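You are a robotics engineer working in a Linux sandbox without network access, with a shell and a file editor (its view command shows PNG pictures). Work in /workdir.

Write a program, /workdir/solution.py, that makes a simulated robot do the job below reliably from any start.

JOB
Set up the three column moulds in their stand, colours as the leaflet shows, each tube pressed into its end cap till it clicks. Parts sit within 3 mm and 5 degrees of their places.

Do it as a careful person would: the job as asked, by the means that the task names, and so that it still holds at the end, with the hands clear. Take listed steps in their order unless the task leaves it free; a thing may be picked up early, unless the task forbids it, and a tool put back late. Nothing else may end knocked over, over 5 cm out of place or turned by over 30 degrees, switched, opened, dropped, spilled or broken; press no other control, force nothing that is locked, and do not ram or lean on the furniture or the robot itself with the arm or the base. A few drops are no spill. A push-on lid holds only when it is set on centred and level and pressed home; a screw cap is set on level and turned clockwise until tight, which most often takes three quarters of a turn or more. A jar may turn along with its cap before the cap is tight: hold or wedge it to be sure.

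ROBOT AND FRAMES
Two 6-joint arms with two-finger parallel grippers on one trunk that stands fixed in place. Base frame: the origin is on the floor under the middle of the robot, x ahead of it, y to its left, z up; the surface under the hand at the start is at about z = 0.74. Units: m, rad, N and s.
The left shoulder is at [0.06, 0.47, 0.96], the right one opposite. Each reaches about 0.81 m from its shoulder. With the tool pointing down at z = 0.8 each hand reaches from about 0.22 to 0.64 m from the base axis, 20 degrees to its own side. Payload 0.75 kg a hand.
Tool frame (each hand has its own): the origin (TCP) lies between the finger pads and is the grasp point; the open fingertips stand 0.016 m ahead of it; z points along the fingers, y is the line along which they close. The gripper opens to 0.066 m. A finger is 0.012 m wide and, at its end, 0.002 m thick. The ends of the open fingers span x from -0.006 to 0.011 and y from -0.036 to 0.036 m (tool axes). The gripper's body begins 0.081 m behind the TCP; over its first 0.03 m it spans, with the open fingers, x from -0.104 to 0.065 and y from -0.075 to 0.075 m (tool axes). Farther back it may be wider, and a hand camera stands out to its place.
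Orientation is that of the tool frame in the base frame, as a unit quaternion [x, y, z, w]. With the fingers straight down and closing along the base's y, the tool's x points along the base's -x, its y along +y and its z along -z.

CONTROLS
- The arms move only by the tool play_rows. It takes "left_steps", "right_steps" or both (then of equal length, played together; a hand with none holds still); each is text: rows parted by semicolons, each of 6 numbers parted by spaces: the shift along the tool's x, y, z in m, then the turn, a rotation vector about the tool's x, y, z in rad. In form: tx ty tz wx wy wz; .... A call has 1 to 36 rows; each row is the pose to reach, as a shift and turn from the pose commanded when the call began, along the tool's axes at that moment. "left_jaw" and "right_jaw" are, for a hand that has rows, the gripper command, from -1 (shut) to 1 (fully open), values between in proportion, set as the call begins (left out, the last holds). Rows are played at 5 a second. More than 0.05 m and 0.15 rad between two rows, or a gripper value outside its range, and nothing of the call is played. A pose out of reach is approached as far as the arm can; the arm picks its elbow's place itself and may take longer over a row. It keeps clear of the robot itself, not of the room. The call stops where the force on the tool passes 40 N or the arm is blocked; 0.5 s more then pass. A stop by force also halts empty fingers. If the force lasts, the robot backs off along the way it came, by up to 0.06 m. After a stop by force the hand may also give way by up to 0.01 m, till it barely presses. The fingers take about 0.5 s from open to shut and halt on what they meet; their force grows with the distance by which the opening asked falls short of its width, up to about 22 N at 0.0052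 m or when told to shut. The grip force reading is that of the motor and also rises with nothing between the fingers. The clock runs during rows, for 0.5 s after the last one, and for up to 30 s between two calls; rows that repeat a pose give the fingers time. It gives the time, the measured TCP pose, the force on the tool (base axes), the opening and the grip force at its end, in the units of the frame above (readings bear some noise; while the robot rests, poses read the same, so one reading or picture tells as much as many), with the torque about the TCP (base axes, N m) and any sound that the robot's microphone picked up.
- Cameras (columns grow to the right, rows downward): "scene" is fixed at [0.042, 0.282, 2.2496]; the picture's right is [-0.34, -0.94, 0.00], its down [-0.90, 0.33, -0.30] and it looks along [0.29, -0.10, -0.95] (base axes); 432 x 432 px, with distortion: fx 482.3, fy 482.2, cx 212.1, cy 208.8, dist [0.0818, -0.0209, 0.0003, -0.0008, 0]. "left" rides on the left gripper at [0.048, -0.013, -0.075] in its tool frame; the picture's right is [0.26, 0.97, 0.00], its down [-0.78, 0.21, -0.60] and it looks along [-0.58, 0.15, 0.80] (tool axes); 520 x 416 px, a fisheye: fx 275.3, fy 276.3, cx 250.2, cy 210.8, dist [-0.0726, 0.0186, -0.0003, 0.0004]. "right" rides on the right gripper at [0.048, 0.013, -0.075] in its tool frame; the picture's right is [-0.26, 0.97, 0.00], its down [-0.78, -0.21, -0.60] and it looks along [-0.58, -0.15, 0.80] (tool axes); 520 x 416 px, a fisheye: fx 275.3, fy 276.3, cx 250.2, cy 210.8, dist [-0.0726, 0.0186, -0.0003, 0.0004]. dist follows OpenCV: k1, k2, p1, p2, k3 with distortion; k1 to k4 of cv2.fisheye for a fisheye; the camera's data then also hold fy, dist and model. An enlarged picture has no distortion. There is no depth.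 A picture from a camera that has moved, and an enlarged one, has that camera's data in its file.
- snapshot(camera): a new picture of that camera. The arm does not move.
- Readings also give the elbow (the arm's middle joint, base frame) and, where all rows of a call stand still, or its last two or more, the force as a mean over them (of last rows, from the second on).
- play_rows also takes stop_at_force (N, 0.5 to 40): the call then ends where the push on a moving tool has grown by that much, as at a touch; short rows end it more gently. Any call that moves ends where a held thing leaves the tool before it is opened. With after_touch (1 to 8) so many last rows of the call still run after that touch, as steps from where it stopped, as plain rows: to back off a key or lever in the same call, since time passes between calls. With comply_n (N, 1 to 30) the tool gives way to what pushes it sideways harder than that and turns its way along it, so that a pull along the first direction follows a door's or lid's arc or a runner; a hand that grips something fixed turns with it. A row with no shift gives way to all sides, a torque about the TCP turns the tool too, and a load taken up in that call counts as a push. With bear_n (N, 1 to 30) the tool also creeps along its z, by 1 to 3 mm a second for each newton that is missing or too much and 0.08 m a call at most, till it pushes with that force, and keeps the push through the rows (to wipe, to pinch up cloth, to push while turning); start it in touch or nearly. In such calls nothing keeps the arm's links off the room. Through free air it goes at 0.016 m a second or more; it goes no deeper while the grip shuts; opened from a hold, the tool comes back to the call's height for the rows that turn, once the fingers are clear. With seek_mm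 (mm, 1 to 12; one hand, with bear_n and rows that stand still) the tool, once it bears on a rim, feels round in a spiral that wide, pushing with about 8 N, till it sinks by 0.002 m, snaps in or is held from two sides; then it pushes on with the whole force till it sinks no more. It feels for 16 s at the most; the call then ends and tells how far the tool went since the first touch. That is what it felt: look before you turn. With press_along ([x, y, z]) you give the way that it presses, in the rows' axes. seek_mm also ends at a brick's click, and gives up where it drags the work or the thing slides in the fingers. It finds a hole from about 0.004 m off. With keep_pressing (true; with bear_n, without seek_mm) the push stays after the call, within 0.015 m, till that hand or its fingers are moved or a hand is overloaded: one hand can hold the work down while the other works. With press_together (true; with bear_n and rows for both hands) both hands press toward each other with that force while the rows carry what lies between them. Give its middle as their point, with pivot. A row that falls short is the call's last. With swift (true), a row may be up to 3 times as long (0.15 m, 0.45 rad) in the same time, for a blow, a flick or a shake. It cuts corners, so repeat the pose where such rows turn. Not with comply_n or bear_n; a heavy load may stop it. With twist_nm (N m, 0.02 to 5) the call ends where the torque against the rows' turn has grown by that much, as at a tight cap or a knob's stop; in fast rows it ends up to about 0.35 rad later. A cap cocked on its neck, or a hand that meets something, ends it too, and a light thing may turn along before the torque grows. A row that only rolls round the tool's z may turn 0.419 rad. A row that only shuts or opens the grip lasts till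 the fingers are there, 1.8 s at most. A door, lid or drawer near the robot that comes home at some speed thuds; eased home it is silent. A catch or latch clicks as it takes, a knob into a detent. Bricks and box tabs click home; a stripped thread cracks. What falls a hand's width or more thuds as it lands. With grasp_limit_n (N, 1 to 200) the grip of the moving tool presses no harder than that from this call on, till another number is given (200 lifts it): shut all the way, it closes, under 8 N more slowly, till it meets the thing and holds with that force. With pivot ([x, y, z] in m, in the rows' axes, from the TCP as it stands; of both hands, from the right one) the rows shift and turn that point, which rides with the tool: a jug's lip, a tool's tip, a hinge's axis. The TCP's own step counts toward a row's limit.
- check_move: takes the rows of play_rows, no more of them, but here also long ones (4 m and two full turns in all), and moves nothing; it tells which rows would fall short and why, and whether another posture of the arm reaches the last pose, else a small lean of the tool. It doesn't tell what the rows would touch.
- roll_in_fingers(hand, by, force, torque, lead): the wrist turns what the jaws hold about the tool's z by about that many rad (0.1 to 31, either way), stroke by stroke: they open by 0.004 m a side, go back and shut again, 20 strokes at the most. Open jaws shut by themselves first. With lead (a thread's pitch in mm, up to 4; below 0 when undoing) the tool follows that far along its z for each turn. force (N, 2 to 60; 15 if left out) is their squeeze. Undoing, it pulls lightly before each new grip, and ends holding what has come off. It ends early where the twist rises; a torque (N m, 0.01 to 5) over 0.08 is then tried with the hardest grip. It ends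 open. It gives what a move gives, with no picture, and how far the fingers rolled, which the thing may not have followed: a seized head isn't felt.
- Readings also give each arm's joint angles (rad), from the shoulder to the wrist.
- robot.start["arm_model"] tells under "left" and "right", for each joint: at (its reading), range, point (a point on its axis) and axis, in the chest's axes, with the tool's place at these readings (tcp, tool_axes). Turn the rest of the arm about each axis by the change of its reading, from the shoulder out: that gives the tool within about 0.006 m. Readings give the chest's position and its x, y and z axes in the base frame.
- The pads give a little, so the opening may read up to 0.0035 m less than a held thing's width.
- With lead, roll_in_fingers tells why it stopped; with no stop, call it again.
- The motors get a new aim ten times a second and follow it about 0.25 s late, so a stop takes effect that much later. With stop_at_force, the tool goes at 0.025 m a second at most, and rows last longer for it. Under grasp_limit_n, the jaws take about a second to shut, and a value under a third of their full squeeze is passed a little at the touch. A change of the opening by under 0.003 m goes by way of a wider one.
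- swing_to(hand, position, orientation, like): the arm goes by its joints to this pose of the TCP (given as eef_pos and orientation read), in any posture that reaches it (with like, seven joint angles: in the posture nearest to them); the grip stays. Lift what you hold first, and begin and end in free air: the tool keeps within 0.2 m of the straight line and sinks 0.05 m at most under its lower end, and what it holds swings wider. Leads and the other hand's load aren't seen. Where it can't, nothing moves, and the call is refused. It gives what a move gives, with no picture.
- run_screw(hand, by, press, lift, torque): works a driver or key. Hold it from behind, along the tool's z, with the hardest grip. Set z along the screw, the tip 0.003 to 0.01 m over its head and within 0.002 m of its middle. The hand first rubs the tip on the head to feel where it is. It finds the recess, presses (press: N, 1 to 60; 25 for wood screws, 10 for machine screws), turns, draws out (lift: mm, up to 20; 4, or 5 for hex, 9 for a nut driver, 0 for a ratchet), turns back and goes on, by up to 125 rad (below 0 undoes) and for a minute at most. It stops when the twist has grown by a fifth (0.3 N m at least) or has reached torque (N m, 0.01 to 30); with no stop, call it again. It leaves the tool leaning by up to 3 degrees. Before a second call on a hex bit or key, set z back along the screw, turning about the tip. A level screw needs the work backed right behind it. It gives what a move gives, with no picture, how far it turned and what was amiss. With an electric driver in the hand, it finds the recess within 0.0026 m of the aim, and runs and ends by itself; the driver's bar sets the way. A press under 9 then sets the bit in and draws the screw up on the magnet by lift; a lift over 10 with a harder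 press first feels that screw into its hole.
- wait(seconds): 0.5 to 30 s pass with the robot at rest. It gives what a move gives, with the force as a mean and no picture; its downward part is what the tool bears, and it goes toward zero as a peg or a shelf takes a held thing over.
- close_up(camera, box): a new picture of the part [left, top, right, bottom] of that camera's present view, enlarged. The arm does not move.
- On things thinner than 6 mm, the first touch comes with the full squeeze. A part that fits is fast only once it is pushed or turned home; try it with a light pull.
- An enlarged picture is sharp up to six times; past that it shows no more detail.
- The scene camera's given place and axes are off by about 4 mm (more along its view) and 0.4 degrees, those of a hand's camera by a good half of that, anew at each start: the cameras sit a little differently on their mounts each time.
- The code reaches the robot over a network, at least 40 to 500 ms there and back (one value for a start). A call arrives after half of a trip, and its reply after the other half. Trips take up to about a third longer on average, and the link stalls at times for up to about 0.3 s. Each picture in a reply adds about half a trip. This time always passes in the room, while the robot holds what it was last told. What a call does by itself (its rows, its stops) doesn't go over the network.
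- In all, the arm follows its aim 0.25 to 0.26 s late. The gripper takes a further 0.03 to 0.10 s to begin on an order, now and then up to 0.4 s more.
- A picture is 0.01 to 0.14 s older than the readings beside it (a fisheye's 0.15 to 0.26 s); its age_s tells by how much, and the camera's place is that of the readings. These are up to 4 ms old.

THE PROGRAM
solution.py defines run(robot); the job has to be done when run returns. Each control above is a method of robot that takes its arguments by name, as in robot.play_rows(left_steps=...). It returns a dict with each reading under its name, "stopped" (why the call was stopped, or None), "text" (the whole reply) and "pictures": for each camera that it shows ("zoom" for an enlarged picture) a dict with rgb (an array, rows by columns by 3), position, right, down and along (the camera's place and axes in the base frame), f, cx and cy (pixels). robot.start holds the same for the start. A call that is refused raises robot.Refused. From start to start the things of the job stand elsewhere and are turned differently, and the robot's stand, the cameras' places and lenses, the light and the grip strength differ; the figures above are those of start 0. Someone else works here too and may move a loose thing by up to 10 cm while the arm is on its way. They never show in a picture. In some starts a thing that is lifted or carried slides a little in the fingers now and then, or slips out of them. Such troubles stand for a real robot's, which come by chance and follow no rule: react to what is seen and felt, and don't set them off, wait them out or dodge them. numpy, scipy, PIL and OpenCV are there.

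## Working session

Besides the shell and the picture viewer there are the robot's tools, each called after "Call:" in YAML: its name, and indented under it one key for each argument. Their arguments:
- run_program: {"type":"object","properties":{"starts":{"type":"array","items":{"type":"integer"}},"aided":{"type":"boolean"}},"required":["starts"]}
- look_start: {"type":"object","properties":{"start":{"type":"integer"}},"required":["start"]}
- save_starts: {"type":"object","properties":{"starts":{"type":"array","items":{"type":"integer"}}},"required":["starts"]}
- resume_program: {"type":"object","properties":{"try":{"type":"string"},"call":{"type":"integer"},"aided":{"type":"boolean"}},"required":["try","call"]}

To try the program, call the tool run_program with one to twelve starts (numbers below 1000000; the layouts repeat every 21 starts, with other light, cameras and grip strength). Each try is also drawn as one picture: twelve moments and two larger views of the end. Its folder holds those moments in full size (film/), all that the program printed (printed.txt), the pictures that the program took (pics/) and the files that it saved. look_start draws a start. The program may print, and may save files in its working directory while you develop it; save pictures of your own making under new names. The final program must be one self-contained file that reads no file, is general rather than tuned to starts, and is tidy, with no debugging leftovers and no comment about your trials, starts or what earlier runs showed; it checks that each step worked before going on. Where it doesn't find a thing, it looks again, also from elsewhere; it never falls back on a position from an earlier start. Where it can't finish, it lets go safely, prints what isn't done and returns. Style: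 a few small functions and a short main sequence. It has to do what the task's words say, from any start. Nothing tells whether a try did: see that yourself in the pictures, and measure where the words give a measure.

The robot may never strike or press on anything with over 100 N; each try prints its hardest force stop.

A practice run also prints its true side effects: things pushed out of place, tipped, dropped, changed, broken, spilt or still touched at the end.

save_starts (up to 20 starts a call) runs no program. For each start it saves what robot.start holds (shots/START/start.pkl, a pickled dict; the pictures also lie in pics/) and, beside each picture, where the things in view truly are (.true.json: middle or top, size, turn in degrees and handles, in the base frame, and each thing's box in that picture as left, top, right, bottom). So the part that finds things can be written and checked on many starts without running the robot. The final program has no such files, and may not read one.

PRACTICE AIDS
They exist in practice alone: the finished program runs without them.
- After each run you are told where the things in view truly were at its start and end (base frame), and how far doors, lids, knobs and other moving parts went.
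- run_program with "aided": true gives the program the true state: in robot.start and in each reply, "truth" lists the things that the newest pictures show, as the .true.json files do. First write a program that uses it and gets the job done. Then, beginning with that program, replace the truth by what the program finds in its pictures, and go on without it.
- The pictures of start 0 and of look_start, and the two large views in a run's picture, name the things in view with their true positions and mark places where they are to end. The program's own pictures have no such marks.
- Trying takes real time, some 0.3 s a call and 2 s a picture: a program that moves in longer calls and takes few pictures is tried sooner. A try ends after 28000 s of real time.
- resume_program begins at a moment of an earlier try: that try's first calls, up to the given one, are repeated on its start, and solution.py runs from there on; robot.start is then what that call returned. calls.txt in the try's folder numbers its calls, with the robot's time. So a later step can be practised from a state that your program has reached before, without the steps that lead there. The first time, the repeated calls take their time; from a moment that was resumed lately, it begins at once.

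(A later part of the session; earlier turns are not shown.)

```bash
cd /workdir && cat src/c_arm.py src/d_bench.py
```

```text
# ---------------------------------------------------------------- arms

UPPER_ARM, ELBOW_CRANK, FOREARM, HAND = 0.3059, 0.1974, 0.3, 0.1997
OPEN = 0.066
WIDTH = {"cap": 0.057, "guide": 0.055, "tube": 0.053, "rod": 0.008, "yoke": 0.022}  # where the fingers hold a part
# How far each joint stays behind its command: always, and for each metre of lever that the hand's weight has on it.
FRICTION, DRAG, SAG = np.array([[2.3, 4.8, 6.4, 3, 3.5, 5.3], [0, 31, 0, 0, 0, 0], [0, 52, 22, 94, 16, 0]]) / 1000
EASY_JOINTS = np.array([1, 0, 1, 0.5, 1, 0])
FLAW_SIZES = np.r_[0.015, 0.015, 0.02, 0.05, 0.05, 0.05, loose(0.01, 0.003, 0.004), 0.02, 0.02, 0.02]
PARKED = np.array([1.45, -0.45, 1.9, 0, 1.55, 0])
CAMERA_AXES = np.array([[0.256, 0.9666, 0], [-0.7757, 0.2054, -0.5967], [-0.5768, 0.153, 0.8025]]).T
FINGER = np.array([(x, y, 16 - back) for back in (0, 8, 16, 26, 36, 48, 61, 74)
                   for x in np.linspace(max(-1 - 0.37 * back, -25), min(9 + 0.35 * back, 31), 2 + back // 18)
                   for y in np.linspace(0.094 * back, min(2.5 + 0.44 * back, 27), 2 + back // 30)]) * MM
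HOUSING = np.vstack([block((-20, 25), (-77, 77), (-100, -70)), block((38, 66), (-27, 27), (-94, -70)),
                     block((-112, -88), (-25, 25), (-125, -100)), block((-88, -40), (-25, 25), (-142, -112)),
                     block((-42, 30), (-36, 36), (-235, -100), 20)]) * MM
SLEEVE = block((-24, 24), (-28, 28), (0, 290), 48) * MM


def hand_points(opening):
    finger = FINGER + Y * opening / 2
    return np.vstack([finger, finger * (1, -1, 1), HOUSING])


class Arm:
    """One arm. Joint angles are as the motors read them; poses are true ones, by what its camera has taught."""

    def __init__(self, robot, name):
        self.robot, self.name, self.side = robot, name, 1 if name == "left" else -1
        self.shoulder = np.add(robot.start["arm_model"][name]["point"][1], robot.start["chest position"])
        self.parked = PARKED * (self.side, 1, 1, 1, 1, 1)
        mirror = np.diag([1, self.side, 1])
        axes = mirror @ CAMERA_AXES * (self.side, 1, 1)
        self.mount = shift(mirror @ (0.048, -0.013, -0.075)) @ turn(Rotation.from_matrix(axes).as_rotvec())
        self.sightings, self.flaws = [], np.zeros(len(FLAW_SIZES))
        self.friction, self.opening, self.clicked = FRICTION, OPEN, False
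        self.other = self.held = self.grip = self.source = None
        self.read(robot.start)
        self.command = self.q - SAG * self.levers(self.q)

    def links(self, q):
        """The poses of elbow and tool for ideal joints."""
        q = np.moveaxis(q, -1, 0)
        elbow = shift(self.shoulder) @ turn(Z, q[0]) @ turn(Y, q[1] + ELBOW_CRANK) @ shift(Z * UPPER_ARM) @ turn(Y, q[2] - ELBOW_CRANK)
        return elbow, elbow @ shift(Z * FOREARM) @ turn(Z, q[3]) @ turn(Y, q[4]) @ turn(Z, q[5]) @ shift(Z * HAND)

    def tool(self, q=None, flaws=None):
        q, flaws = self.q if q is None else q, self.flaws if flaws is None else flaws
        return shift(flaws[6:9]) @ self.links(q + flaws[:6])[1] @ motion(flaws[9:], 0 * Z)

    @property
    def inward(self):
        return -apply(turn(Z, self.q[0]), X)

    def jacobian(self, q, point=np.eye(4)):
        poses = self.tool(q + 1e-5 * np.eye(7, 6)) @ point
        return difference(poses[:6], poses[6]).T / 1e-5

    def levers(self, q):
        heights = (self.tool(q[..., None, :] + 1e-5 * np.eye(7, 6)) @ shift(Z * -0.12))[..., 2, 3]
        return (heights[..., 6:] - heights[..., :6]) / 1e-5

    def solve(self, poses):
        """The joint angles for tool poses; NaN where the arm does not get there."""
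        poses = shift(-self.flaws[6:9]) @ poses @ inv(motion(self.flaws[9:], 0 * Z))
        x, y, z = np.moveaxis(poses[..., :3, 3] - HAND * poses[..., :3, 2] - self.shoulder, -1, 0)
        bend = np.arccos(np.clip((x * x + y * y + z * z - UPPER_ARM ** 2 - FOREARM ** 2) / (2 * UPPER_ARM * FOREARM), -1, 1))
        waist = np.arctan2(y, x)
        lift = np.arctan2(np.hypot(x, y), z) - np.arctan2(FOREARM * np.sin(bend), UPPER_ARM + FOREARM * np.cos(bend))
        m = turn(Y, -lift - bend) @ turn(Z, -waist) @ poses
        twist, pitch, roll = np.arctan2(m[..., 1, 2], m[..., 0, 2]), np.arccos(m[..., 2, 2].clip(-1, 1)), np.arctan2(m[..., 2, 1], -m[..., 2, 0])
        fine = ((bend > 0.2) & (bend < 2.5) & (np.hypot(x, y) > 0.19) & (lift < 1.39) & (abs(twist) < 2.9) & (abs(roll) < 3)
                & (pitch > 0.15) & (pitch < np.where(abs(roll) < 1.8, 2, 1.65)))
        q = np.stack([waist, lift - ELBOW_CRANK, bend + ELBOW_CRANK, twist, pitch, roll], -1) - self.flaws[:6]
        return np.where(fine[..., None], q, np.nan)

    def learn(self, camera_pose):
        """Fits the arm's flaws to the places where its camera was seen to be."""
        self.sightings = [s for s in self.sightings if abs(s[0] - self.q).max() > 0.1] + [(self.q, camera_pose @ inv(self.mount))]
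        DEV.note("sight", self.name, self.q, camera_pose @ inv(self.mount))  #DEV
        postures, seen = map(np.array, zip(*self.sightings))

        def misses(flaws):
            return np.append(difference(self.tool(postures, flaws), seen) / loose(0.001, 0.004), flaws / FLAW_SIZES)
        now = misses(self.flaws)
        slopes = np.stack([(misses(self.flaws + 1e-5 * e) - now) / 1e-5 for e in np.eye(len(self.flaws))], 1)
        self.flaws = self.flaws - np.linalg.lstsq(slopes, now, rcond=None)[0]

    def body(self, q, opening=None):
        """Points on hand and forearm, for one or many postures."""
        elbow = shift(self.flaws[6:9]) @ self.links(q + self.flaws[:6])[0]
        return np.concatenate([apply(self.tool(q), hand_points(opening or self.opening)), apply(elbow, SLEEVE)], -2)

    def screens(self, q, width):
        """The hand as things that hide others."""
        fingers = self.tool(q) @ shift(X * 0.003) @ turn(Z, np.array([0, np.pi])) @ shift(Y * width / 2)
        return [Thing("palm", "black", self.tool(q)), *(Thing("finger", "black", pose) for pose in fingers)]

    def look(self, centre, radius):
        return close_up(self.robot, self.name, self.tool() @ self.mount, centre, radius)

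    def read(self, reply):
        q = np.delete(reply[self.name + "_joint angles"], 2) * (-self.side, 1, 1, -self.side, 1, -self.side)
        miss = reply[self.name + "_eef_pos"] - self.links(q)[1][:3, 3]
        slopes = self.jacobian(q)[:3]
        self.q = q + slopes.T @ np.linalg.solve(slopes @ slopes.T + 0.02 * np.eye(3), miss)
        self.width = reply[self.name + "_gripper_width"]
        self.clicked |= any(sound in reply["text"].partition("heard:")[2] for sound in ("snap", "click"))

    def play(self, commands, **options):
        """Sends joint commands as rows, split where they would be too long."""
        rows = [self.command]
        for q in commands:
            step = difference(self.links(q)[1], self.links(rows[-1])[1])
            rows += list(np.linspace(rows[-1], q, int(max(norm(step[:3]) / 0.047, norm(step[3:]) / 0.145)) + 2)[1:])
        for k in range(1, len(rows), 36):
            steps = inv(self.links(self.command)[1]) @ self.links(np.array(rows[k:k + 36]))[1]
            text = ";".join(" ".join(f"{v:.6f}" for v in difference(step, np.eye(4))) for step in steps)
            reply = self.robot.play_rows(**{self.name + "_steps": text}, **options)
            self.read(reply)
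            self.other.read(reply)
            self.command = rows[k:k + 36][-1]
            short = "out of reach" in reply["text"]
            if reply["stopped"] or short:
                self.command = self.q if reply["stopped"] else self.q - SAG * self.levers(self.q)
            self.check_grip()
            if reply["stopped"] or short:
                raise Setback(f"the {self.name} arm was {reply['stopped'] or 'at the end of its reach'}")

    def check_grip(self):
        part = self.held
        if part:
            part.pose = self.tool() @ self.grip
        if part and self.width < 0.4 * WIDTH[part.kind]:
            part.pose = self.held = None
            self.jaws(self.opening)
            raise Slip(f"the {part} has left the fingers")

    def follow(self, path, free=True, **options):
        """Goes through the postures, each joint led by its friction; where the way is free it learns from its miss."""
        leads = [np.zeros(6)]
        for step in np.diff([self.q, *path], axis=0):
            leads.append(np.where(abs(step) > 0.0003, np.sign(step), leads[-1]))
        begin = self.q  #DEV
        levers = self.levers(np.array(path))
        resting = path - SAG * levers
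        commands = resting + leads[1:] * (self.friction + DRAG * levers)
        self.play([*commands, commands[-1], commands[-1], resting[-1]], **options)
        miss = (path[-1] - self.q).clip(-0.02, 0.02)
        DEV.note("follow", self.name, path[-1], path[-1] - begin, miss, resting[-1] - path[-1], self.friction + DRAG * levers[-1], difference(self.tool(), self.tool(path[-1])), free)  #DEV
        if free:
            self.command = self.command - miss * (0.4, 0.55, 0.3, 0.3, 0.3, 0.3)
            self.friction = (self.friction + leads[-1] * miss * (0.1, 0.25, 0.06, 0.03, 0.06, 0.03)).clip(-0.2 * DRAG, 0.013)

    def towards(self, pose, point=np.eye(4), spin=1.0, q=None):
        """The nearest posture that brings a point of the tool to the pose; spin weighs its turn about the vertical."""
        q = self.q if q is None else q
        weight = np.array([1, 1, 1, 0.1, 0.1, 0.1 * spin])
        for _ in range(4):
            slopes, miss = self.jacobian(q, point) * weight[:, None], weight * offset(pose, self.tool(q) @ point, spin)
            q = q + np.linalg.solve(slopes.T @ slopes + 2e-4 * np.eye(6), slopes.T @ miss)
        return q

    def line(self, pose, point, spin, pace):
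        """The postures that take a point of the tool straight to the pose."""
        begin, path = self.tool() @ point, [self.q]
        step = offset(pose, begin, spin)
        for part in np.linspace(0, 1, int(max(norm(step[:3]) / pace, norm(step[3:5]) / 0.06)) + 2)[1:]:
            path.append(self.towards(motion(step * part, begin[:3, 3]) @ begin, point, spin, path[-1]))
        return np.array(path[1:])

    def slide(self, pose, point=np.eye(4), spin=1.0, pace=0.012, **options):
        self.follow(self.line(pose, point, spin, pace), **options)

    def wriggle(self, mouth, spin, width, heights):
        """Lowers what it holds from one height over the mouth to the other, circling by the easy joints to find its way in."""
        rows, corners = np.arange(33), [self.q, *(self.towards(shift(Z * z) @ mouth, self.grip, spin) for z in heights)]
        path = np.stack([np.interp(rows, (-1, 3, 24), joint) for joint in np.transpose(corners)], 1)
        sweep = np.interp(rows, (2, 6, 28, 32), (0, 0.6 * width, width, 0)) * (0.65 * np.exp(0.8j * rows) + 0.35 * np.exp(0.35j * rows))
        slopes = self.jacobian(path[-1], self.grip)[:3] * EASY_JOINTS
        easy = slopes.T @ inv(slopes @ slopes.T + 0.0003 * np.eye(3))
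        self.follow(path + np.c_[sweep.real, sweep.imag] @ easy.T[:2] * EASY_JOINTS, free=False)

    def rise(self, height, inward=0.0):
        self.slide(shift(Z * height + self.inward * inward) @ self.tool())

    def settle(self, pose, point=np.eye(4), spin=1.0, within=0.001, tries=4):
        """Moves a point of the tool to the pose, again and again till the readings agree."""
        for _ in range(tries):
            miss = offset(pose, self.tool() @ point, spin)
            if norm(miss * (1, 1, 0.35, 0.03, 0.03, 0.03 * spin)) < within:
                return
            self.slide(pose, point, spin)

    def jaws(self, opening):
        self.opening = opening or self.opening
        self.play([self.command] * 3, **{self.name + "_jaw": float(np.clip(2 * opening / OPEN - 1, -1, 1))})


# ---------------------------------------------------------------- the bench as the scene camera shows it

PAINTS = ("purple", "teal", "yellow")
BOARD_FROM_STAND = shift((-0.07, 0, 0))
BENCH_MIDDLE, TABLE_SPAN = np.array([0.52, 0.05, TABLE_Z]), (0.33, 0.63)
TRUNK = Thing("trunk", "black", shift(X * 0.06))
LEAFLET_LEAN = 1.03
SEAT = {"cap": 10.2, "yoke": 68.2, "tube": 14.2, "rod": 14.2, "guide": 116.4}  # mm over the stand's foot
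LYING = {"cap": np.pi / 2, "guide": np.pi / 2, "tube": 1.545, "rod": 1.69}  # tilt of a part on its side


class Bench:
    """What stands where."""

    def __init__(self, robot):
        self.robot, self.camera = robot, View(robot.start["pictures"]["scene"]).pose
        self.arms = left, right = Arm(robot, "left"), Arm(robot, "right")
        left.other, right.other = right, left
        self.stand, self.board, self.leaflet = Thing("stand", "wooden"), Thing("board", "green"), Thing("leaflet", "white")
        self.parts = [Thing("yoke", "wooden"), *(Thing(*name) for name in [("cap", "orange"), ("tube", "white")] * 3),
                      *(Thing(kind, colour) for kind in ("guide", "rod") for colour in PAINTS)]
        self.setbacks, self.dice = 0, np.random.default_rng(0)

    def whim(self):
        """A random cost that grows with each setback, so that the next try goes another way."""
        return self.dice.uniform(0, min(3, self.setbacks) / 2)

    def things(self, *without):
        held = [arm.held for arm in self.arms]
        return [t for t in (self.stand, self.board, self.leaflet, *self.parts) if t.pose is not None and t not in (*without, *held)]

    def missing(self):
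        return [t for t in (self.stand, self.leaflet, *self.parts) if t.pose is None]

    def fixture(self):
        """The stand with all that is seated in it."""
        return replace(self.stand, riders=[t.at(inv(self.stand.pose) @ t.pose) for t in self.parts if t.slot is not None])

    def screens(self, *without):
        """All that may hide something, the hands and what they hold included."""
        things = [t for t in (self.stand, *self.parts) if t.pose is not None and t not in without]
        return things + [screen for arm in self.arms for screen in arm.screens(arm.q, arm.width)]

    def look(self, centre, radius):
        return close_up(self.robot, "scene", self.camera, np.asarray(centre, float), radius)

    def seat(self, kind, slot):
        """Where a part belongs; slots count from the left."""
        return self.stand.pose @ shift(np.array([0, (1 - slot) * PITCH, SEAT[kind]]) * MM)

    def rested(self, thing, way=Z):
        """The thing's pose, moved along the way onto whatever is under it."""
        points = surface(thing)
        floor = np.full(len(points), {"stand": BOARD_Z, "yoke": BOARD_Z + 0.01, "leaflet": BOARD_Z}.get(thing.kind, TABLE_Z))
        for fixture in (self.board, self.stand) if thing.kind in SEAT else ():
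            plate = SHAPES[fixture.kind][0]
            over = (abs(apply(inv(fixture.pose), points)[:, :2]) / MM + 5 < plate.size).all(1)
            floor[over] = floor[over].clip(BOARD_Z + plate.z1 * MM)
        return shift(way / way[2] * (floor - points[:, 2]).max()) @ thing.pose


def attitudes(kind, upset):
    """The ways in which a thing may stand, or lie when upset."""
    if kind == "leaflet":
        return turn(Z, np.arange(-0.5, 0.51, 0.03)) @ turn(Y, -LEAFLET_LEAN)
    if kind not in ROUND:
        return turn(Z, np.arange(-1.56, 1.6, 0.03) if upset else np.arange(-0.21, 0.22, 0.03))
    return [np.eye(4), turn(Y, np.pi), *turn(Z, np.arange(48) * np.pi / 24) @ turn(Y, LYING[kind])] if upset else [np.eye(4)]


def candidates(bench, view, thing, upset):
    """Scored poses at which the thing's outline and colour show in a wide view, outside the known things."""
    mask, step = view.mask(thing.colour), 0.08 if thing.kind in ROUND else 0.2
    pixels = np.argwhere(mask)[:, ::-1]
    for known in bench.things(bench.board, *[bench.stand] * upset):
        covered = hidden(known, view.on_level(pixels, TABLE_Z), view.eye, -3)
        mask[tuple(pixels[covered].T[::-1])], pixels = 0, pixels[~covered]
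    level = BOARD_Z + (0.015 if upset else HEIGHT[thing.kind] * MM / 2)
    cells, counts = np.unique(np.round(view.on_level(pixels, level)[:, :2] / step) * step, axis=0, return_counts=True)
    middle = BENCH_MIDDLE if bench.stand.pose is None else bench.stand.middle + X * 0.04
    cells = cells[(counts > 25) & (abs(cells - middle[:2]) - step / 2 < TABLE_SPAN).all(1)]
    scored = [(0, shift((*cell, level) - thing.at(a).middle) @ a) for cell in cells for a in attitudes(thing.kind, upset)]
    for spread, grain in ((0.6 * step, 0.003), (0.015, 0.0015)):
        scored = match(view, thing, [pose for _, pose in scored], spread, mask=mask, grain=grain)[:30]
        scored = [(score, bench.rested(thing.at(pose), pose[:3, 3] - view.eye)) for score, pose in scored]
    return [(score, pose) for score, pose in scored if (abs(thing.at(pose).middle - middle)[:2] < TABLE_SPAN).all()]


def collar_right(view, tube):
    """The pose of the tube, turned end for end if its collar would be at the brighter end."""
    ends = view.project(apply(tube.pose, np.outer((6, 104), Z) * MM) + Z * 0.025).astype(int).clip(0, view.size - 1)
    foot, collar = view.rgb[ends[:, 1], ends[:, 0]].sum(1)
    return motion(np.r_[0, 0, 0, Z * np.pi * (collar > foot)], tube.middle) @ tube.pose


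def colour_agrees(view, mask, thing):
    """How well the thing's colour fills its outline and ends there, up to 1; wood glares too much to tell."""
    if thing.colour == "wooden":
        return 1
    ground = view.on_level(np.indices(mask.shape)[::-1, ::3, ::3].reshape(2, -1).T, TABLE_Z)
    inside, around = (hidden(thing, ground, view.eye, skin) for skin in (0, -8))
    filled = np.subtract(*(mask[::3, ::3].ravel()[area].sum() / (area.sum() + 1) for area in (inside, around & ~inside)))
    return min(1, filled / (0.5 if abs(thing.pose[2, 2]) < 0.4 else 0.04 if thing.colour == "white" else 0.3))


def inspect(bench, look, thing, spot, upset):
    """Fits the thing in a close view of the spot; the fit counts only as far as the colour agrees."""
    def rest(pose):
        return bench.rested(thing.at(pose), spot - view.eye)

    def fitted(pose, sway):
        for reaches in ((8, 8, 5, 5, 3), (3, 2, 1.5)):
            pose, *_ = fit = refine(view, thing.at(pose), (0.03, 0.03, 0.0002, sway, sway, 0.2), screens, rest(pose), reaches)
        return fit

    view = look(spot, 0.03 + 1.2 * extent(thing.kind))
    mask, screens = view.mask(thing.colour), [t for t in bench.things() if t.kind in ROUND]
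    poses = [shift(spot - thing.at(a).middle) @ a for a in attitudes(thing.kind, upset)]
    for spread, keep in ((0.5 * extent(thing.kind), 12), (0.012, 8)):
        poses = [rest(pose) for _, pose in match(view, thing, poses, spread, screens, mask, 0.002)[:keep]]
        poses = [collar_right(view, thing.at(pose)) for pose in poses] if thing.kind == "tube" else poses
    best = max((fitted(pose, 0.03 if upset or thing.kind not in SEAT else 0.002) for pose in poses), key=lambda fit: fit.count)
    if thing.kind in (*SQUAT, "yoke") and tilt(best.pose) < 0.1:
        leaning = max((fitted(motion(v, thing.at(best.pose).middle) @ best.pose, 0.2) for v in leans(0.27)), key=lambda fit: fit.count)
        best = leaning if leaning.share > best.share + 0.12 else best
    DEV.fit(view, thing.at(poses[0]), best, screens)  #DEV
    DEV.say("inspect", thing, best, "colour %.2f" % colour_agrees(view, mask, thing.at(best.pose)))  #DEV
    return best._replace(share=best.share * colour_agrees(view, mask, thing.at(best.pose)))


def search(bench, look, thing, views, upset):
    """Gives the thing a pose if the wide views show it."""
    scored = [s for view in views for s in candidates(bench, view, thing, upset)]
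    best, taken, tried = Fit(None, 0.52), [t.middle for t in bench.things() if t.kind in ROUND], []
    for _, pose in sorted(scored, key=lambda s: -s[0]):
        spot = thing.at(pose).middle
        if best.share < 0.7 and len(tried) < 6 and all(norm(spot - other) > 0.03 for other in tried + taken):
            tried.append(spot)
            best = max(best, inspect(bench, look, thing, spot, upset), key=lambda fit: fit.share)
    if best.pose is not None and best.share < 0.7 and thing.kind in ROUND:
        best = max(best, inspect(bench, look, thing, thing.at(best.pose).middle, True), key=lambda fit: fit.share)
    thing.pose = best.pose


def level_camera(bench):
    """The stand is level on its board, which tells how the scene camera is off."""
    view = bench.look(bench.stand.middle, 0.19)
    seen = locate(view, bench.stand, loose(0.03, 0.1), 0.01).pose
    bench.stand.pose = shift((*seen[:2, 3], BOARD_Z)) @ turn(Z, np.arctan2(-seen[0, 1], seen[1, 1]))
    bench.camera[:], bench.board.pose = bench.stand.pose @ inv(seen) @ bench.camera, bench.stand.pose @ BOARD_FROM_STAND


def outlooks(bench):
    """Yields a way to look and where to: with the scene camera past the parked arms, then with the hands' cameras."""
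    for waist in (PARKED[0], 2.0, -0.3):
        park(bench, waist)
        yield bench.look, [BENCH_MIDDLE + (x, y, 0) for x in (-0.16, 0.16) for y in (-0.43, 0, 0.43)]
    for arm in (arm for arm in bench.arms if arm.sightings):
        for spot in (apply(bench.board.pose, np.array([x, arm.side * y, 0])) for y in (0.45, 0.15) for x in (-0.1, 0.15)):
            travel(bench, arm, max(vantages(bench, arm, spot, (0.38,)), key=lambda q: arm.tool(q)[2, 3], default=arm.q))
            yield arm.look, [spot]
        park(bench)


def survey(bench):
    """Looks for every thing that has no pose, from one outlook after another."""
    for look, spots in outlooks(bench) if bench.missing() else ():
        views = [look(spot, 0.32) for spot in spots]
        for upset in (False, True):
            in_vain = []
            for thing in bench.missing():
                if str(thing) not in in_vain and (thing is bench.stand or bench.stand.pose is not None):
                    search(bench, look, thing, views, upset)
                if thing.pose is None:
                    in_vain.append(str(thing))
                elif thing is bench.stand:
                    level_camera(bench)
        DEV.say("SURVEY missing", *bench.missing())  #DEV
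        if not bench.missing():
            return
    if bench.leaflet.pose is None:
        raise Setback(f"the {bench.missing()[0]} is not to be seen")


def read_leaflet(bench):
    """The colours of the moulds from left to right, as the leaflet's view from above shows them."""
    moulds = apply(bench.leaflet.pose, np.array([block((-97, -77), (y - 10, y + 10), (0, 0), 1) for y in (-130, -151, -172)]) * MM)
    view = bench.look(moulds.mean((0, 1)), 0.09)
    r, g, b = cv2.split(np.log(cv2.remap(cv2.blur(view.rgb, (3, 3)), np.float32(view.project(moulds)), None, cv2.INTER_LINEAR) + 5.0))
    signs = {"purple": b - g + 0.5 * (r - g), "teal": g - r, "yellow": np.minimum(r, g) - b}
    order = {np.percentile(sign, 88, axis=1).argmax(): colour for colour, sign in signs.items()}
    DEV.say("leaflet", {c: np.percentile(s, 88, axis=1).round(2).tolist() for c, s in signs.items()})  #DEV
    if len(order) < 3:
        raise Setback("the leaflet's colours can't be read")
    return [order[slot] for slot in range(3)]
```

```bash
cd /workdir && cat src/e_plan.py
```

```text
# ---------------------------------------------------------------- planning

# Ways to hold a part: place on it (y, z in mm), mm ahead of the TCP, least and most degrees off its axis, cost.
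HOLDS = {"cap": [(0, 19, 8, 0, 56, 0), (0, 6, 8, 128, 144, 1)],
         "guide": [(0, 17.5, 8, 0, 48, 0), (0, 11.5, 8, 128, 144, 1)],
         "tube": [(0, 102, 5, 0, 64, 0), (0, 84, 4, 56, 104, 1), (0, 26, 4, 88, 136, 2)],
         "rod": [(0, 132, 4, 24, 80, 0), (0, 105, 12, 48, 96, 2), (0, 45, 10, 64, 144, 3)],
         "yoke": [(y, 8, 8, 0, 48, 0) for y in (-PITCH / 2, PITCH / 2)]}
# What a part goes into or over on its way down, and how high over its seat it is when it gets there.
GATES = {"cap": [("stand", 0.0078)], "yoke": [("stand", 0.021)], "tube": [("yoke", 0.066), ("cap", 0.02)],
         "rod": [("tube", 0.11)], "guide": [("rod", 0.042), ("tube", 0.008)]}
RISE, HOVER = 0.04, 0.006
ON_BOARD, BEFORE_BOARD = (-118, 118), (-183, -183)  # where parts may be set down between two moves, in mm from the board's middle
Plan = namedtuple("Plan", "cost arm hold pick_spin put_spin goal")


def gape(part):
    return min(OPEN, WIDTH[part.kind] + 0.024)


def room(things, points):
    """How much room the points have to the things and the table."""
    low, high = points.reshape(-1, 3).min(0), points.reshape(-1, 3).max(0)
    near = [t for t in things if t.kind not in ROUND or norm(t.middle - t.middle.clip(low, high)) < 0.11]
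    return np.minimum(distance([TRUNK, *near], points), points[..., 2] - TABLE_Z)


def strain(q):
    """How awkward postures are; infinite if they are out of reach."""
    _, lift, elbow, twist, pitch, roll = np.moveaxis(q, -1, 0)
    cost = (np.exp((0.7 - elbow) / 0.14) + np.exp((elbow - 2.6) / 0.1) + np.exp((lift - 1.15) / 0.03) + np.exp((0.27 - pitch) / 0.08)
            + 0.15 * twist ** 2 + 0.06 * roll ** 2 + np.exp((abs(roll) - 2.9) / 0.06))
    return np.nan_to_num(cost, nan=np.inf)


def crowding(things, arm, q, opening):
    """How near the arm comes to things in these postures; infinite if it would touch."""
    gaps = room(things, arm.body(q, opening))
    gaps[..., 2 * len(FINGER):] -= 0.006
    return np.where(gaps.min(-1) < -0.001, np.inf, 0.5 * np.exp(-gaps / 0.004).sum(-1))


def holds(kind):
    for y, z, ahead, least, most, cost in HOLDS[kind]:
        for lean in {k * a for a in range(least, most + 1, 8) for k in (-1, 1)}:
            hold = shift((0, y * MM, z * MM)) @ turn(Y, np.pi - np.radians(lean)) @ shift((-4 * MM, 0, -ahead * MM))
            yield hold, cost + ((abs(lean) - 24) / 60) ** 2


def headroom(bench, part, pose):
    """How far straight up from the pose the part is free to be carried."""
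    free = bench.seat(part.kind, 1)[2, 3] + GATES[part.kind][0][1] + 0.02
    in_stand = min(norm((bench.seat(part.kind, slot) - pose)[:2, 3]) for slot in range(3)) < 0.015
    return max(RISE, in_stand * (free - pose[2, 3]))


def plan_move(bench, arm, part, start, goal):
    """The best way for the arm to take the part from the start and lower it into the goal."""
    things = bench.things(part)
    spins = turn(Z, np.arange(0, 2 * np.pi, np.pi / 18 if part.kind in ROUND else np.pi))
    ends = [shift(np.outer((0, 0.5, 1), Z * headroom(bench, part, pose)))[:, None] @ pose @ spins for pose in (start, shift(Z * 0.002) @ goal)]
    options, seating = [], headroom(bench, part, goal) > RISE
    for hold, cost in holds(part.kind):
        blind = seating and part.kind == "rod" and hold[0, 2] < 0  # the fingers hide the stand from their camera
        postures = np.array([arm.solve(poses @ hold) for poses in ends])
        costs = strain(postures).max(1) + (cost + 4 * blind + bench.whim()) / 2
        options.append((costs.min(1).sum(), hold, postures, costs))
    best = Plan(np.inf, arm, None, None, None, goal)
    for bound, hold, postures, costs in sorted(options, key=lambda option: option[0]):
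        if bound >= best.cost:
            break
        for q, cost in zip(postures, costs):
            cost[cost < np.inf] += crowding(things, arm, q[:, cost < np.inf], gape(part)).max(0)
        if costs.min(1).sum() < best.cost:
            best = Plan(costs.min(1).sum(), arm, hold, *spins[costs.argmin(1)], goal)
    return best


def free_poses(bench, part, arms, attitude, count, strip=ON_BOARD):
    """A few empty and level places for the part in that attitude, handy for the arms."""
    spots = apply(bench.board.pose, block(strip, (-390, 390), (0, 0), 20) * MM)
    centred = shift(-part.at(attitude).middle * (1, 1, 0)) @ attitude
    ground = spots[:, None] + surface(part.at(centred))[::2] * (1, 1, 0)
    on_board = (abs(apply(inv(bench.board.pose), ground)[..., :2]) / MM < SHAPES["board"][0].size).all(2)
    battens = Thing("battens", "wooden", bench.board.pose @ shift((-0.085, 0, 0)))
    space = distance([TRUNK, battens, *bench.things(part, bench.board)], ground + Z * 0.004).min(1)
    cost = np.max([abs(norm((spots - arm.shoulder)[:, :2], axis=1) - 0.45) for arm in arms], axis=0) + 0.2 * np.exp(-space / 0.02)
    chosen = []
    for k in np.argsort(cost):
        if len(set(on_board[k])) == 1 and space[k] > 0.01 and all(norm(spots[k] - spot) > 0.04 for spot in chosen):
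            chosen.append(spots[k])
    return [bench.rested(part.at(shift(spot) @ centred)) for spot in chosen[:count]]


def plan_next(bench, part, goal):
    """The part's next move: into its goal, else upright to where a hand can take it on, else laid so that it can be stood up."""
    def best(plans):
        return min(plans, key=lambda plan: plan.cost, default=Plan(np.inf, *[None] * 5))

    def by_way_of(pose, onward):
        plan = plan_move(bench, near, part, part.pose, pose)
        return plan._replace(cost=plan.cost + 3 + onward(pose).cost) if plan.cost < np.inf else plan

    def finish(pose):
        return best(plan_move(bench, arm, part, pose, goal) for arm in bench.arms)

    def stand_up(pose):
        return best(plan_move(bench, near, part, pose, upright) for upright in free_poses(bench, part, [near], np.eye(4), 2))

    near, far = (min(bench.arms, key=lambda arm: norm(arm.shoulder - pose[:3, 3])) for pose in (part.pose, goal))
    plan = finish(part.pose) if tilt(part.pose) < 0.7 else best([])
    for kinds, bearable, strip in ((ROUND, 5, ON_BOARD), (SQUAT, 12, BEFORE_BOARD)):
        if part.kind in kinds and plan.cost > bearable:
            plan = best([plan, *(by_way_of(pose, finish) for pose in free_poses(bench, part, (near, far), np.eye(4), 4, strip))])
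    if plan.cost == np.inf and part.kind in ROUND:
        lying = turn(Z, np.arange(8) * np.pi / 4) @ turn(Y, LYING[part.kind])
        plan = best(by_way_of(pose, stand_up) for attitude in lying for pose in free_poses(bench, part, [near], attitude, 2))
    if plan.cost == np.inf:
        raise Setback(f"no hand can take the {part} where it is")
    DEV.say("plan", part, plan)  #DEV
    return plan


def spaced(arm, corners, easing):
    """Postures along the way through the corners, a row apart; at both ends the steps grow and shrink by the easing."""
    tools = arm.tool(corners)
    lengths = [max(norm(difference(a, b)[:3]) / 0.034, norm(p - q) / 0.15, 0.01) for a, b, p, q in zip(tools, tools[1:], corners, corners[1:])]
    marks = np.r_[0, np.cumsum(lengths)]
    steps = np.minimum(1, easing * np.minimum(k := np.arange(1, int(marks[-1] + 1 / easing) + 1), k[::-1]))
    return np.stack([np.interp(np.cumsum(steps) / steps.sum() * marks[-1], marks, joint) for joint in corners.T], 1)


def travel(bench, arm, goal):
    """Takes the arm, with what it holds, to a posture by the shortest of some detours that is clear."""
    if abs(goal - arm.q).max() < 0.03:
        return
    things, other = bench.things(), cKDTree(arm.other.body(arm.other.q))
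    load = surface(arm.held.at(arm.grip)) if arm.held else np.zeros((1, 3))

    def gaps(path):
        points = np.concatenate([arm.body(path), apply(arm.tool(path), load)], 1)
        return np.minimum(room(things, points).min(1), other.query(points[:, ::3], distance_upper_bound=0.08)[0].min(1) - 0.03)

    def detours(q):
        inward = -apply(turn(Z, q[0]), X)
        moves = [Z * up + inward * back for up in (0, 0.03, 0.06, 0.1, 0.15, 0.21) for back in (0, 0.05, 0.13) if up or back]
        return [q, *(p for p in arm.solve(shift(moves) @ arm.tool(q)) if abs(p - q).max() < 1.5)]

    ways = [np.array([arm.q, a, b, goal]) for a in detours(arm.q) for b in detours(goal)]
    ends, end_gaps, best = arm.tool(ways[0][::3])[:, None, :3, 3], gaps(ways[0][::3])[:, None], (-np.inf, None)
    for way in sorted(ways, key=lambda way: norm(np.diff(way, axis=0) * (1, 1, 1, 0.3, 0.3, 0.3), axis=1).sum()):
        path = spaced(arm, way, 0.08)
        wanted = (end_gaps - 0.003 + 0.15 * norm(arm.tool(path)[:, :3, 3] - ends, axis=2)).min(0).clip(None, 0.025)
        best = max(best, (((gaps(path) - wanted) / wanted.clip(0.006)).min(), way), key=lambda option: option[0])
        if best[0] >= 0:
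            break
    DEV.say("travel", arm.name, "spare %.2f" % best[0])  #DEV
    if best[0] < -0.85:
        raise Setback(f"the {arm.name} arm has no clear way")
    arm.follow(spaced(arm, best[1], 0.3))


def park(bench, waist=PARKED[0]):
    """Lifts the hands over all that may stand on the table and swings them aside."""
    for arm in sorted(bench.arms, key=lambda arm: -arm.tool()[2, 3]):
        low = TABLE_Z + 0.19 - arm.tool()[2, 3]
        if low > 0:
            arm.rise(low, low / 4)
        travel(bench, arm, np.r_[arm.side * waist, PARKED[1:]])


def vantages(bench, arm, target, ranges, busy=np.full((1, 3), 9.0)):
    """Clear postures in which the arm's camera looks down at the target from one of the ranges."""
    sight = turn(Y, 0.25)[:3, :3] @ unit(-arm.mount[:3, 3])
    bearing = np.arctan2(*(target - arm.shoulder)[1::-1])
    stances = [(lean, 0) for lean in (0.15, 0.3, 0.45, 0.6)] + [(lean, roll) for lean in (0.85, 1.0, 1.15) for roll in (-2.8, 2.8)]
    q = arm.solve(np.array([shift(target) @ turn(Z, bearing + side) @ turn(Y, np.pi - lean) @ turn(Z, roll) @ shift(-arm.mount[:3, 3] - reach * sight)
                            for side in np.arange(-0.75, 0.8, 0.25) for lean, roll in stances for reach in ranges]))
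    q = q[strain(q) < 2.5]
    points = arm.body(q, OPEN)[:, ::2]
    return q[(room(bench.things(), points).min(1) > 0.025) & (cKDTree(busy).query(points, distance_upper_bound=0.1)[0].min(1) > 0.065)]


def calibrate(bench, arm):
    """Finds how the hand's camera sits by its fingers, then how the arm's readings are off by views of the stand."""
    travel(bench, arm.other, arm.other.parked)
    options = vantages(bench, arm, bench.stand.middle, (0.26, 0.33, 0.4))
    chosen = [options[np.argmax(arm.tool(options)[:, 2, 3] - abs(options[:, 5]))]]
    while len(chosen) < 3:
        chosen.append(options[np.argmax(norm(options[:, None] - chosen, axis=2).min(1) - 9 * (options[:, 5] * arm.side < -2))])
    for q in chosen:
        travel(bench, arm, q)
        if not arm.sightings:
            view = close_up(bench.robot, arm.name, arm.mount, 0 * Z, 0.055)
            fingers = Thing("fingers", "black", np.eye(4))
            fit = locate(view, fingers, loose(0.003, 0.002), 0.007, (), depths_and_rolls(view, fingers, 0.06, 0))
            DEV.say("fingers", fit)  #DEV
            arm.mount = inv(fit.pose) @ arm.mount if fit.share > 0.6 else arm.mount
        steady(bench, arm, arm.look(bench.stand.middle, 0.16), rough=True)
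    if len(arm.sightings) < 2:
        raise Setback(f"the {arm.name} camera does not find the stand")


def steady(bench, arm, view, rough=False):
    """Corrects the pose of a view of the arm's camera by the stand in it; tells whether the stand was made out."""
    stand, screens = bench.fixture(), [t for t in bench.screens(bench.stand) if t.slot is None]
    pose = view.pose
    for spread, slack, depth, roll in [(0.045, loose(0.02, 0.1), 0.06, 0.12)] * rough + [(0.01, loose(0.003, 0.01), 0, 0)]:
        fit = locate(View(view.lens, pose), stand, slack, spread, screens, depths_and_rolls(view, stand, depth, roll))
        pose = stand.pose @ inv(fit.pose) @ pose
    DEV.say("steady", view.lens.get("number"), arm.name, "s%.2f n%d" % fit[1:3], difference(pose @ inv(arm.mount), arm.tool()))  #DEV
    if fit.share < 0.45:
        return False
    view.pose = pose
    if fit.count > 100:
        arm.learn(pose)
    return True
```

```bash
cd /workdir && cat src/f_job.py src/z_dev.py build.py
```

```text
# ---------------------------------------------------------------- watching

def best_vantage(bench, watcher, part, postures):
    """The posture from which the watcher sees most of the part, past the other arm in its postures."""
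    points = surface(part)
    screens = bench.things(bench.board) + watcher.other.screens(postures[-1], WIDTH[part.kind])
    busy = np.vstack([*watcher.other.body(postures, OPEN), points + Z * 0.03])
    options = vantages(bench, watcher, part.pose[:3, 3], np.add((0.16, 0.2, 0.25, 0.31, 0.39), 0.6 * extent(part.kind)), busy)

    def merit(q):
        eye = (watcher.tool(q) @ watcher.mount)[:3, 3]
        sight = eye - part.pose[:3, 3]
        effort = 0.04 * norm(q - watcher.q) + 0.05 * strain(q) + 0.15 * bench.whim()
        return visible(screens, points, eye).mean() - 1.5 * norm(sight) - abs(unit(sight)[2] - 0.8) - effort

    DEV.say("vantages", len(options))  #DEV
    return max(options, key=merit, default=watcher.parked)


def both_views(bench, part, centre):
    """The views of both hands' cameras, set right by the stand in them; the scene camera stands in for one that fails."""
    radius = max(0.1, extent(part.kind))
    views = [(arm, arm.look(centre, radius)) for arm in bench.arms]
    views = [view for arm, view in views if steady(bench, arm, view)]
    return views if len(views) == 2 else [*views, bench.look(centre, radius)]


def watch(bench, arm, target, mouth):
    """How far the held part is off the target's mouth; each view is first shifted to agree with the target."""
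    part = arm.held
    views = both_views(bench, part, (mouth[:3, 3] + part.middle) / 2)
    for view in views * (target is not bench.stand):
        seen = locate(view, target, loose(0.001, 0.005, 0.0003), 0.003, bench.screens(target))
        DEV.say("  target", view.lens.get("number"), target, seen, difference(seen.pose @ inv(target.pose) @ mouth, mouth))  #DEV
        if seen.share > 0.5:
            view.pose = shift(mouth[:3, 3] - apply(seen.pose @ inv(target.pose), mouth[:3, 3])) @ view.pose
    for spread, variants in ((0.008, leans(0.08)), (0.02, leans(0.15, 0.3))):
        pose = triangulate(views, part, loose(0.003, 0.05), spread, bench.screens(part), variants)
        if pose is not None:
            part.pose, arm.grip = pose, inv(arm.tool()) @ pose
            DEV.say("OFF", part, target.kind, difference(pose, mouth), DEV.true(part))  #DEV
            return offset(pose, mouth, part.kind not in ROUND)
    raise Setback(f"the {part} can't be made out over its place")


def sits(part, seat):
    return part.pose is not None and abs(offset(part.pose, seat) / loose(0.006, 0.055, 0.005 if part.kind == "rod" else 0.002)).max() < 1


def check_seat(bench, part, slot):
    """Looks for the part in the slot and notes it as seated if it sits there; a tube has to have clicked."""
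    seat = part.pose = bench.seat(part.kind, slot)
    sway = 0.002 if part.kind == "rod" else 0.05
    pose = triangulate(both_views(bench, part, part.middle), part, loose(0.002, sway), 0.008, bench.screens(part), leans(2 * sway))
    part.pose = pose
    DEV.say("PLACED", part, pose is not None and offset(pose, seat), DEV.true(part.at(seat)))  #DEV
    if part.kind == "tube" and bench.arms[0].clicked:
        part.pose, part.slot = pose if sits(part, seat) else seat, slot
    elif part.kind != "tube" and sits(part, seat):
        part.slot = slot


def eyed(bench, arm, part, slack, spread, variants=leans()):
    """The part's pose as the camera of the hand over it shows it."""
    view = arm.look((part.middle + arm.tool()[:3, 3]) / 2, 0.03 + extent(part.kind))
    guesses = [part.at(shift(Z * z) @ part.pose) for z in (0, -0.005, 0.005)]
    fit = max((locate(view, guess, slack, spread, bench.screens(part), variants) for guess in guesses), key=lambda fit: fit.count)
    DEV.say("eyed", part, fit, difference(fit.pose, part.pose))  #DEV
    if fit.share < 0.5:
        part.pose = None
        raise Setback(f"the {part} is not where it was")
    return fit.pose


# ---------------------------------------------------------------- handling

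SKID = 0.4  # the soft arm pushes outward by this share of how far it presses down


def take(bench, part, plan):
    """Shuts the hand on the part under it."""
    arm, hold = plan.arm, plan.pick_spin @ plan.hold
    arm.jaws(gape(part))
    part.pose = eyed(bench, arm, part, loose(0.008, 0.1, 0.003), 0.02, leans(0.2) if part.kind in SQUAT else leans())
    arm.settle(shift(Z * 0.02) @ part.pose @ hold, within=0.002)
    part.pose = eyed(bench, arm, part, loose(0.003, 0.03), 0.004)
    arm.settle(part.pose @ hold, within=0.0015)
    arm.jaws(0)
    DEV.say("shut %.4f" % arm.width, difference(arm.tool(), part.pose @ hold))  #DEV
    if abs(arm.width + 0.002 - WIDTH[part.kind]) > min(0.007, WIDTH[part.kind] / 2):
        arm.jaws(gape(part))
        raise Setback(f"the fingers have missed the {part}")
    arm.held, arm.grip, arm.source = part, inv(arm.tool()) @ part.pose, (part.pose, arm.q)


def carry(bench, arm, goal, posture):
    """Lifts the held part and brings it over the goal, with the arm near the posture."""
    arm.rise(headroom(bench, arm.held, arm.held.pose))
    travel(bench, arm, arm.towards(shift(Z * headroom(bench, arm.held, goal)) @ goal, arm.grip, q=posture))


def release(arm):
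    """Lets go and lifts the fingers clear of the part."""
    arm.follow([arm.q], free=False)
    part, arm.held = arm.held, None
    arm.jaws(gape(part))
    arm.rise(RISE + max(0, surface(part)[:, 2].max() - arm.tool()[2, 3]))


def set_down(arm, pose):
    arm.settle(shift(Z * 0.006) @ pose, arm.grip, within=0.002)
    arm.slide(shift(Z * -0.001) @ pose, arm.grip, pace=0.002, free=False)
    release(arm)


def gates(bench, part, goal, slot):
    """Yields what the part has to go into or over on its way down, each with the part's pose as it gets there."""
    for kind, height in GATES[part.kind]:
        target = next(t for t in (bench.stand, *bench.parts) if t.kind == kind and (t.slot == slot or kind not in ROUND))
        astray = np.eye(4) if target is bench.stand else target.pose @ inv(bench.seat(kind, target.slot))
        mouth = shift(Z * height) @ goal
        mouth[:2, 3] = apply(astray, mouth[:3, 3])[:2]
        yield target, mouth


def thread(bench, arm, target, mouth):
    """Lines the held part up just over the target's mouth and lowers it till it has gone in."""
    part = arm.held
    spin, inside = 0.3 if part.kind in ROUND else 4, -0.005 if part.kind == "rod" else -0.002
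    for width in (0.002, 0.0025, 0.003, 0.002, 0.004, 0.003):
        for _ in range(3):
            arm.settle(shift(Z * HOVER) @ mouth, arm.grip, spin, 0.0013, 3)
            if norm(watch(bench, arm, target, mouth) * (1, 1, 0.1, 0.05, 0.05, 0.12)) < 0.002:
                break
        arm.wriggle(mouth, spin, width, (0.001, -0.0075))
        if inside - 0.002 < offset(part.pose, mouth)[2] < HOVER:
            DEV.say("DEEPER", offset(part.pose, mouth))  #DEV
            arm.wriggle(mouth, spin, width, (-0.006, inside - 0.01))
        miss = watch(bench, arm, target, mouth)
        if miss[2] < inside - norm(miss[3:5]) * WIDTH[part.kind]:
            return
        DEV.say("MISSED", part, target.kind)  #DEV
        if miss[2] > HOVER:
            break
    raise Setback(f"the {part} does not go into its place")


def push_home(arm, seat):
    """Lowers the held part into its seat and lets go; a tube is pressed harder and harder till it clicks."""
    for depth in (0.002, 0.006, 0.01, 0.016, 0.024, 0.034):
        arm.slide(shift((SKID * arm.inward - Z) * depth) @ seat, arm.grip, 0.3, 0.005, free=False)
        DEV.say("press", depth, offset(arm.tool() @ arm.grip, seat))  #DEV
        if arm.held.kind != "tube" or arm.clicked:
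            break
    release(arm)


def insert(bench, arm, goal, slot):
    """Threads the held part while the other hand watches; gives where to push it so that the parts' plays don't add up."""
    steps = list(gates(bench, arm.held, goal, slot))
    postures = np.array([arm.q, arm.towards(goal, arm.grip), arm.towards(steps[0][1], arm.grip)])
    travel(bench, arm.other, best_vantage(bench, arm.other, arm.held.at(shift(Z * HOVER) @ steps[0][1]), postures))
    watch(bench, arm, *steps[0])
    for target, mouth in steps:
        thread(bench, arm, target, mouth)
    return shift((goal - mouth)[:3, 3] * (1, 1, 0)) @ goal


def move(bench, part, slot):
    """Takes the part one move on toward its slot."""
    seat = bench.seat(part.kind, slot)
    plan = plan_next(bench, part, seat)
    arm, goal = plan.arm, plan.goal @ plan.put_spin @ inv(plan.pick_spin)
    postures = arm.solve(np.array([shift(Z * rise) @ pose @ plan.pick_spin @ plan.hold for pose, rise in (
        (part.pose, RISE), (part.pose, 0), (goal, headroom(bench, part, goal)), (goal, 0.002))]))
    if cKDTree(np.vstack(arm.body(postures))).query(arm.other.body(arm.other.q))[0].min() < 0.06:
        travel(bench, arm.other, arm.other.parked)
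    travel(bench, arm, postures[0])
    take(bench, part, plan)
    if not sits(part, seat):
        carry(bench, arm, goal, postures[2])
    if plan.goal is not seat:
        return set_down(arm, goal)
    try:
        push_home(arm, part.pose if sits(part, seat) else insert(bench, arm, goal, slot))
    except Slip:
        arm.rise(RISE)
    check_seat(bench, part, slot)
    if part.pose is None:
        raise Setback(f"the {part} is not in its place")


def let_go(bench):
    """Puts back whatever a hand still holds, and parks the arms."""
    for arm in bench.arms:
        if arm.held:
            travel(bench, arm.other, arm.other.parked)
            with suppress(Slip):
                carry(bench, arm, *arm.source)
                set_down(arm, arm.source[0])
    park(bench)


# ---------------------------------------------------------------- the job

def start_over(bench, spare, slot):
    """Finds all loose parts anew; a spare part that stays missing is looked for in the slot."""
    let_go(bench)
    for part in bench.parts:
        part.pose = None if part.slot is None else part.pose
    survey(bench)
    for part in [part for part in spare if part.pose is None][:1]:
        for arm in bench.arms:
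            travel(bench, arm, best_vantage(bench, arm, part.at(bench.seat(part.kind, slot)), arm.other.q[None]))
        check_seat(bench, part, slot)


def install(bench, spare, slot):
    """Seats one of the spare parts in the slot, starting over after each setback."""
    bench.setbacks, patience, upset = 0, 16, False
    for arm in bench.arms:
        arm.clicked = False
    while all(part.slot != slot for part in spare):
        if patience <= 0:
            raise Setback(f"the {spare[0]} could not be put into its place")
        at_hand, seat = [part for part in spare if part.pose is not None], bench.seat(spare[0].kind, slot)
        patience -= 1 if at_hand or upset else 7
        try:
            if upset or not at_hand:
                start_over(bench, spare, slot)
            else:
                move(bench, min(at_hand, key=lambda part: norm((part.pose - seat)[:3, 3])), slot)
            upset = False
        except Setback as setback:
            DEV.say("SETBACK", setback)  #DEV
            print(f"Trying again: {setback}.")
            bench.setbacks, upset = bench.setbacks + 1, True
        DEV.state(bench)  #DEV


def assemble(bench, colours):
    """Seats the parts kind by kind; the slot farthest from where they wait comes first."""
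    for kind in SEAT:
        parts = [part for part in bench.parts if part.kind == kind]
        leftward = sum(part.middle[1] - bench.stand.middle[1] for part in parts if part.pose is not None)
        for slot in (1,) if kind == "yoke" else (2, 1, 0) if leftward > 0 else (0, 1, 2):
            if any(part.slot == slot for part in parts): continue  #DEV
            install(bench, [part for part in parts if part.slot is None and (part.colour == colours[slot] or part.colour not in PAINTS)], slot)


def run(robot):
    bench = Bench(robot)
    try:
        survey(bench)
        colours = read_leaflet(bench)
        for arm in bench.arms:
            calibrate(bench, arm)
        survey(bench)
        DEV.state(bench)  #DEV
        assemble(bench, colours)
    except (Setback, robot.Refused) as reason:
        DEV.say("GIVEUP", reason)  #DEV
        print(f"Stopping: {reason}. Not in place: {', '.join(str(part) for part in bench.parts if part.slot is None)}.")
    for _ in range(3):
        with suppress(Setback, robot.Refused):
            return let_go(bench)


# ---------------------------------------------------------------- development harness
import pickle, time, traceback


class Dev:
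    views = 4

    def __init__(self):
        self.log, self.t0, self.n, self.zooms, self.truth, self.clock, self.spent = [], time.time(), 0, 0, [], 0, {}

    def fmt(self, a):
        if isinstance(a, Fit):
            return f"fit[{self.fmt(a.pose)} s{a.share:.2f} n{a.count:.0f}]"
        if isinstance(a, Plan):
            z = a.hold[:3, 2]
            return f"plan[{a.cost:.1f} {a.arm.name} h{a.hold[2, 3] * 1000:.0f} lean{np.degrees(np.arctan2(z[0], -z[2])):.0f} goal {self.fmt(a.goal)}]"
        if isinstance(a, np.ndarray) and a.shape == (4, 4):
            return "(%.1f %.1f %.1f t%.1f)" % (*(a[:3, 3] * 1000), np.degrees(tilt(a)))
        if isinstance(a, np.ndarray) and a.shape == (6,):
            return "<%.1f %.1f %.1f|%.1f %.1f %.1f>" % (*(a[:3] * 1000), *np.degrees(a[3:]))
        return str(a)

    def say(self, *a):
        line = f"#{self.n} z{self.zooms} {self.clock:.0f}s/{time.time() - self.t0:.0f} " + " ".join(map(self.fmt, a))
        with open("trace.txt", "a") as f:
            f.write(line + "\n")

    def note(self, *a):
        self.log.append((self.n, self.zooms) + a)

    def fit(self, view, thing, best, screens):
        pack = lambda t: (t.kind, t.colour, t.pose, None, [pack(r) for r in t.riders])
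        self.note("fit", view.lens.get("number"), view.pose, pack(thing), tuple(best), [pack(t) for t in screens])

    def true(self, thing):
        ts = [t for t in self.truth if t["name"].endswith(thing.kind)]
        t = min(ts, key=lambda t: norm(t["centre"] - thing.middle), default=None)
        return t and f"true({t['centre'][0] * 1000:.0f} {t['centre'][1] * 1000:.0f} {t['centre'][2] * 1000:.0f} t{t['tilt']})"

    def state(self, bench):
        pack = lambda t: (t.pose, t.slot)
        arms = [{k: (bench.parts.index(v) if isinstance(v, Thing) else list(v) if isinstance(v, list) else v) for k, v in vars(a).items() if k not in ("robot", "other")} for a in bench.arms]
        self.note("state", bench.camera, [pack(t) for t in (bench.stand, bench.board, bench.leaflet, *bench.parts)], arms)
        self.say("STATE")
        self.save()

    def restore(self, bench, run, call):
        log = pickle.load(open(f"/workdir/runs/{run}/log.pkl", "rb"))
        _, _, _, bench.camera, things, arms = [e for e in log if e[2] == "state" and e[0] == call][-1]
        for t, (pose, slot) in zip((bench.stand, bench.board, bench.leaflet, *bench.parts), things):
            t.pose, t.slot = pose, slot
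        for a, d in zip(bench.arms, arms):
            vars(a).update(d)
            a.held = None if a.held is None else bench.parts[a.held]
        self.n = call

    def save(self):
        pickle.dump(self.log, open("log.pkl", "wb"))


class Spy:
    def __init__(self, robot):
        self.robot, self.start, self.Refused = robot, dict(robot.start), robot.Refused
        DEV.truth = robot.start.get("truth", [])

    def __getattr__(self, name):
        def call(**k):
            t = time.time()
            r = getattr(self.robot, name)(**k)
            DEV.n += 1
            DEV.spent[name] = DEV.spent.get(name, 0) + time.time() - t
            DEV.truth, DEV.clock = r.get("truth", DEV.truth), r.get("clock", DEV.clock)
            if "zoom" in r.get("pictures", {}):
                DEV.zooms += 1
                r["pictures"]["zoom"]["number"] = DEV.zooms
            DEV.note("call", name, k, {a: b for a, b in r.items() if a != "pictures"})
            extra = [l for l in r["text"].split("\n") if not l.startswith(("left_", "right_", "clock", "chest", "left joints", "right joints", "stops so far"))]
            if extra and name != "close_up":
                DEV.say("REPLY", name, r["stopped"], extra)
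            return r
        return call


def resumed(robot, run, call):
    robot.start = pickle.load(open(f"/workdir/runs/{run}/start.pkl", "rb"))
    pickle.dump(robot.start, open("start.pkl", "wb"))
    bench = Bench(robot)
    DEV.restore(bench, run, call)
    return bench


DEV = Dev()
job = run


def run(robot):
    try:
        spy = Spy(robot)
        if "arm_model" in robot.start and len(robot.start.get("pictures", {})) == 3:
            pickle.dump(robot.start, open("start.pkl", "wb"))
        (globals().get("experiment") or job)(spy)
    except Exception:
        DEV.say(traceback.format_exc())
        print(traceback.format_exc()[-700:])
    finally:
        DEV.say("END", {k: round(v) for k, v in DEV.spent.items()})
        DEV.save()
"""build.py [dev [experiment.py] | final]"""
import sys,glob
mode=sys.argv[1] if len(sys.argv)>1 else 'dev'
s=''.join(open(f).read() for f in sorted(glob.glob('/workdir/src/[a-y]_*.py')))
lib=s+open('/workdir/src/z_dev.py').read()
open('/workdir/dev/lib.py','w').write(lib)
if mode=='final':
    s=''.join(l for l in s.splitlines(True) if not l.rstrip().endswith('#DEV'));assert 'DEV' not in s
else: s=lib+''.join(open(f).read() for f in sys.argv[2:])
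compile(s,'solution.py','exec');open('/workdir/solution.py','w').write(s);print(len(s.splitlines()),'lines')
```

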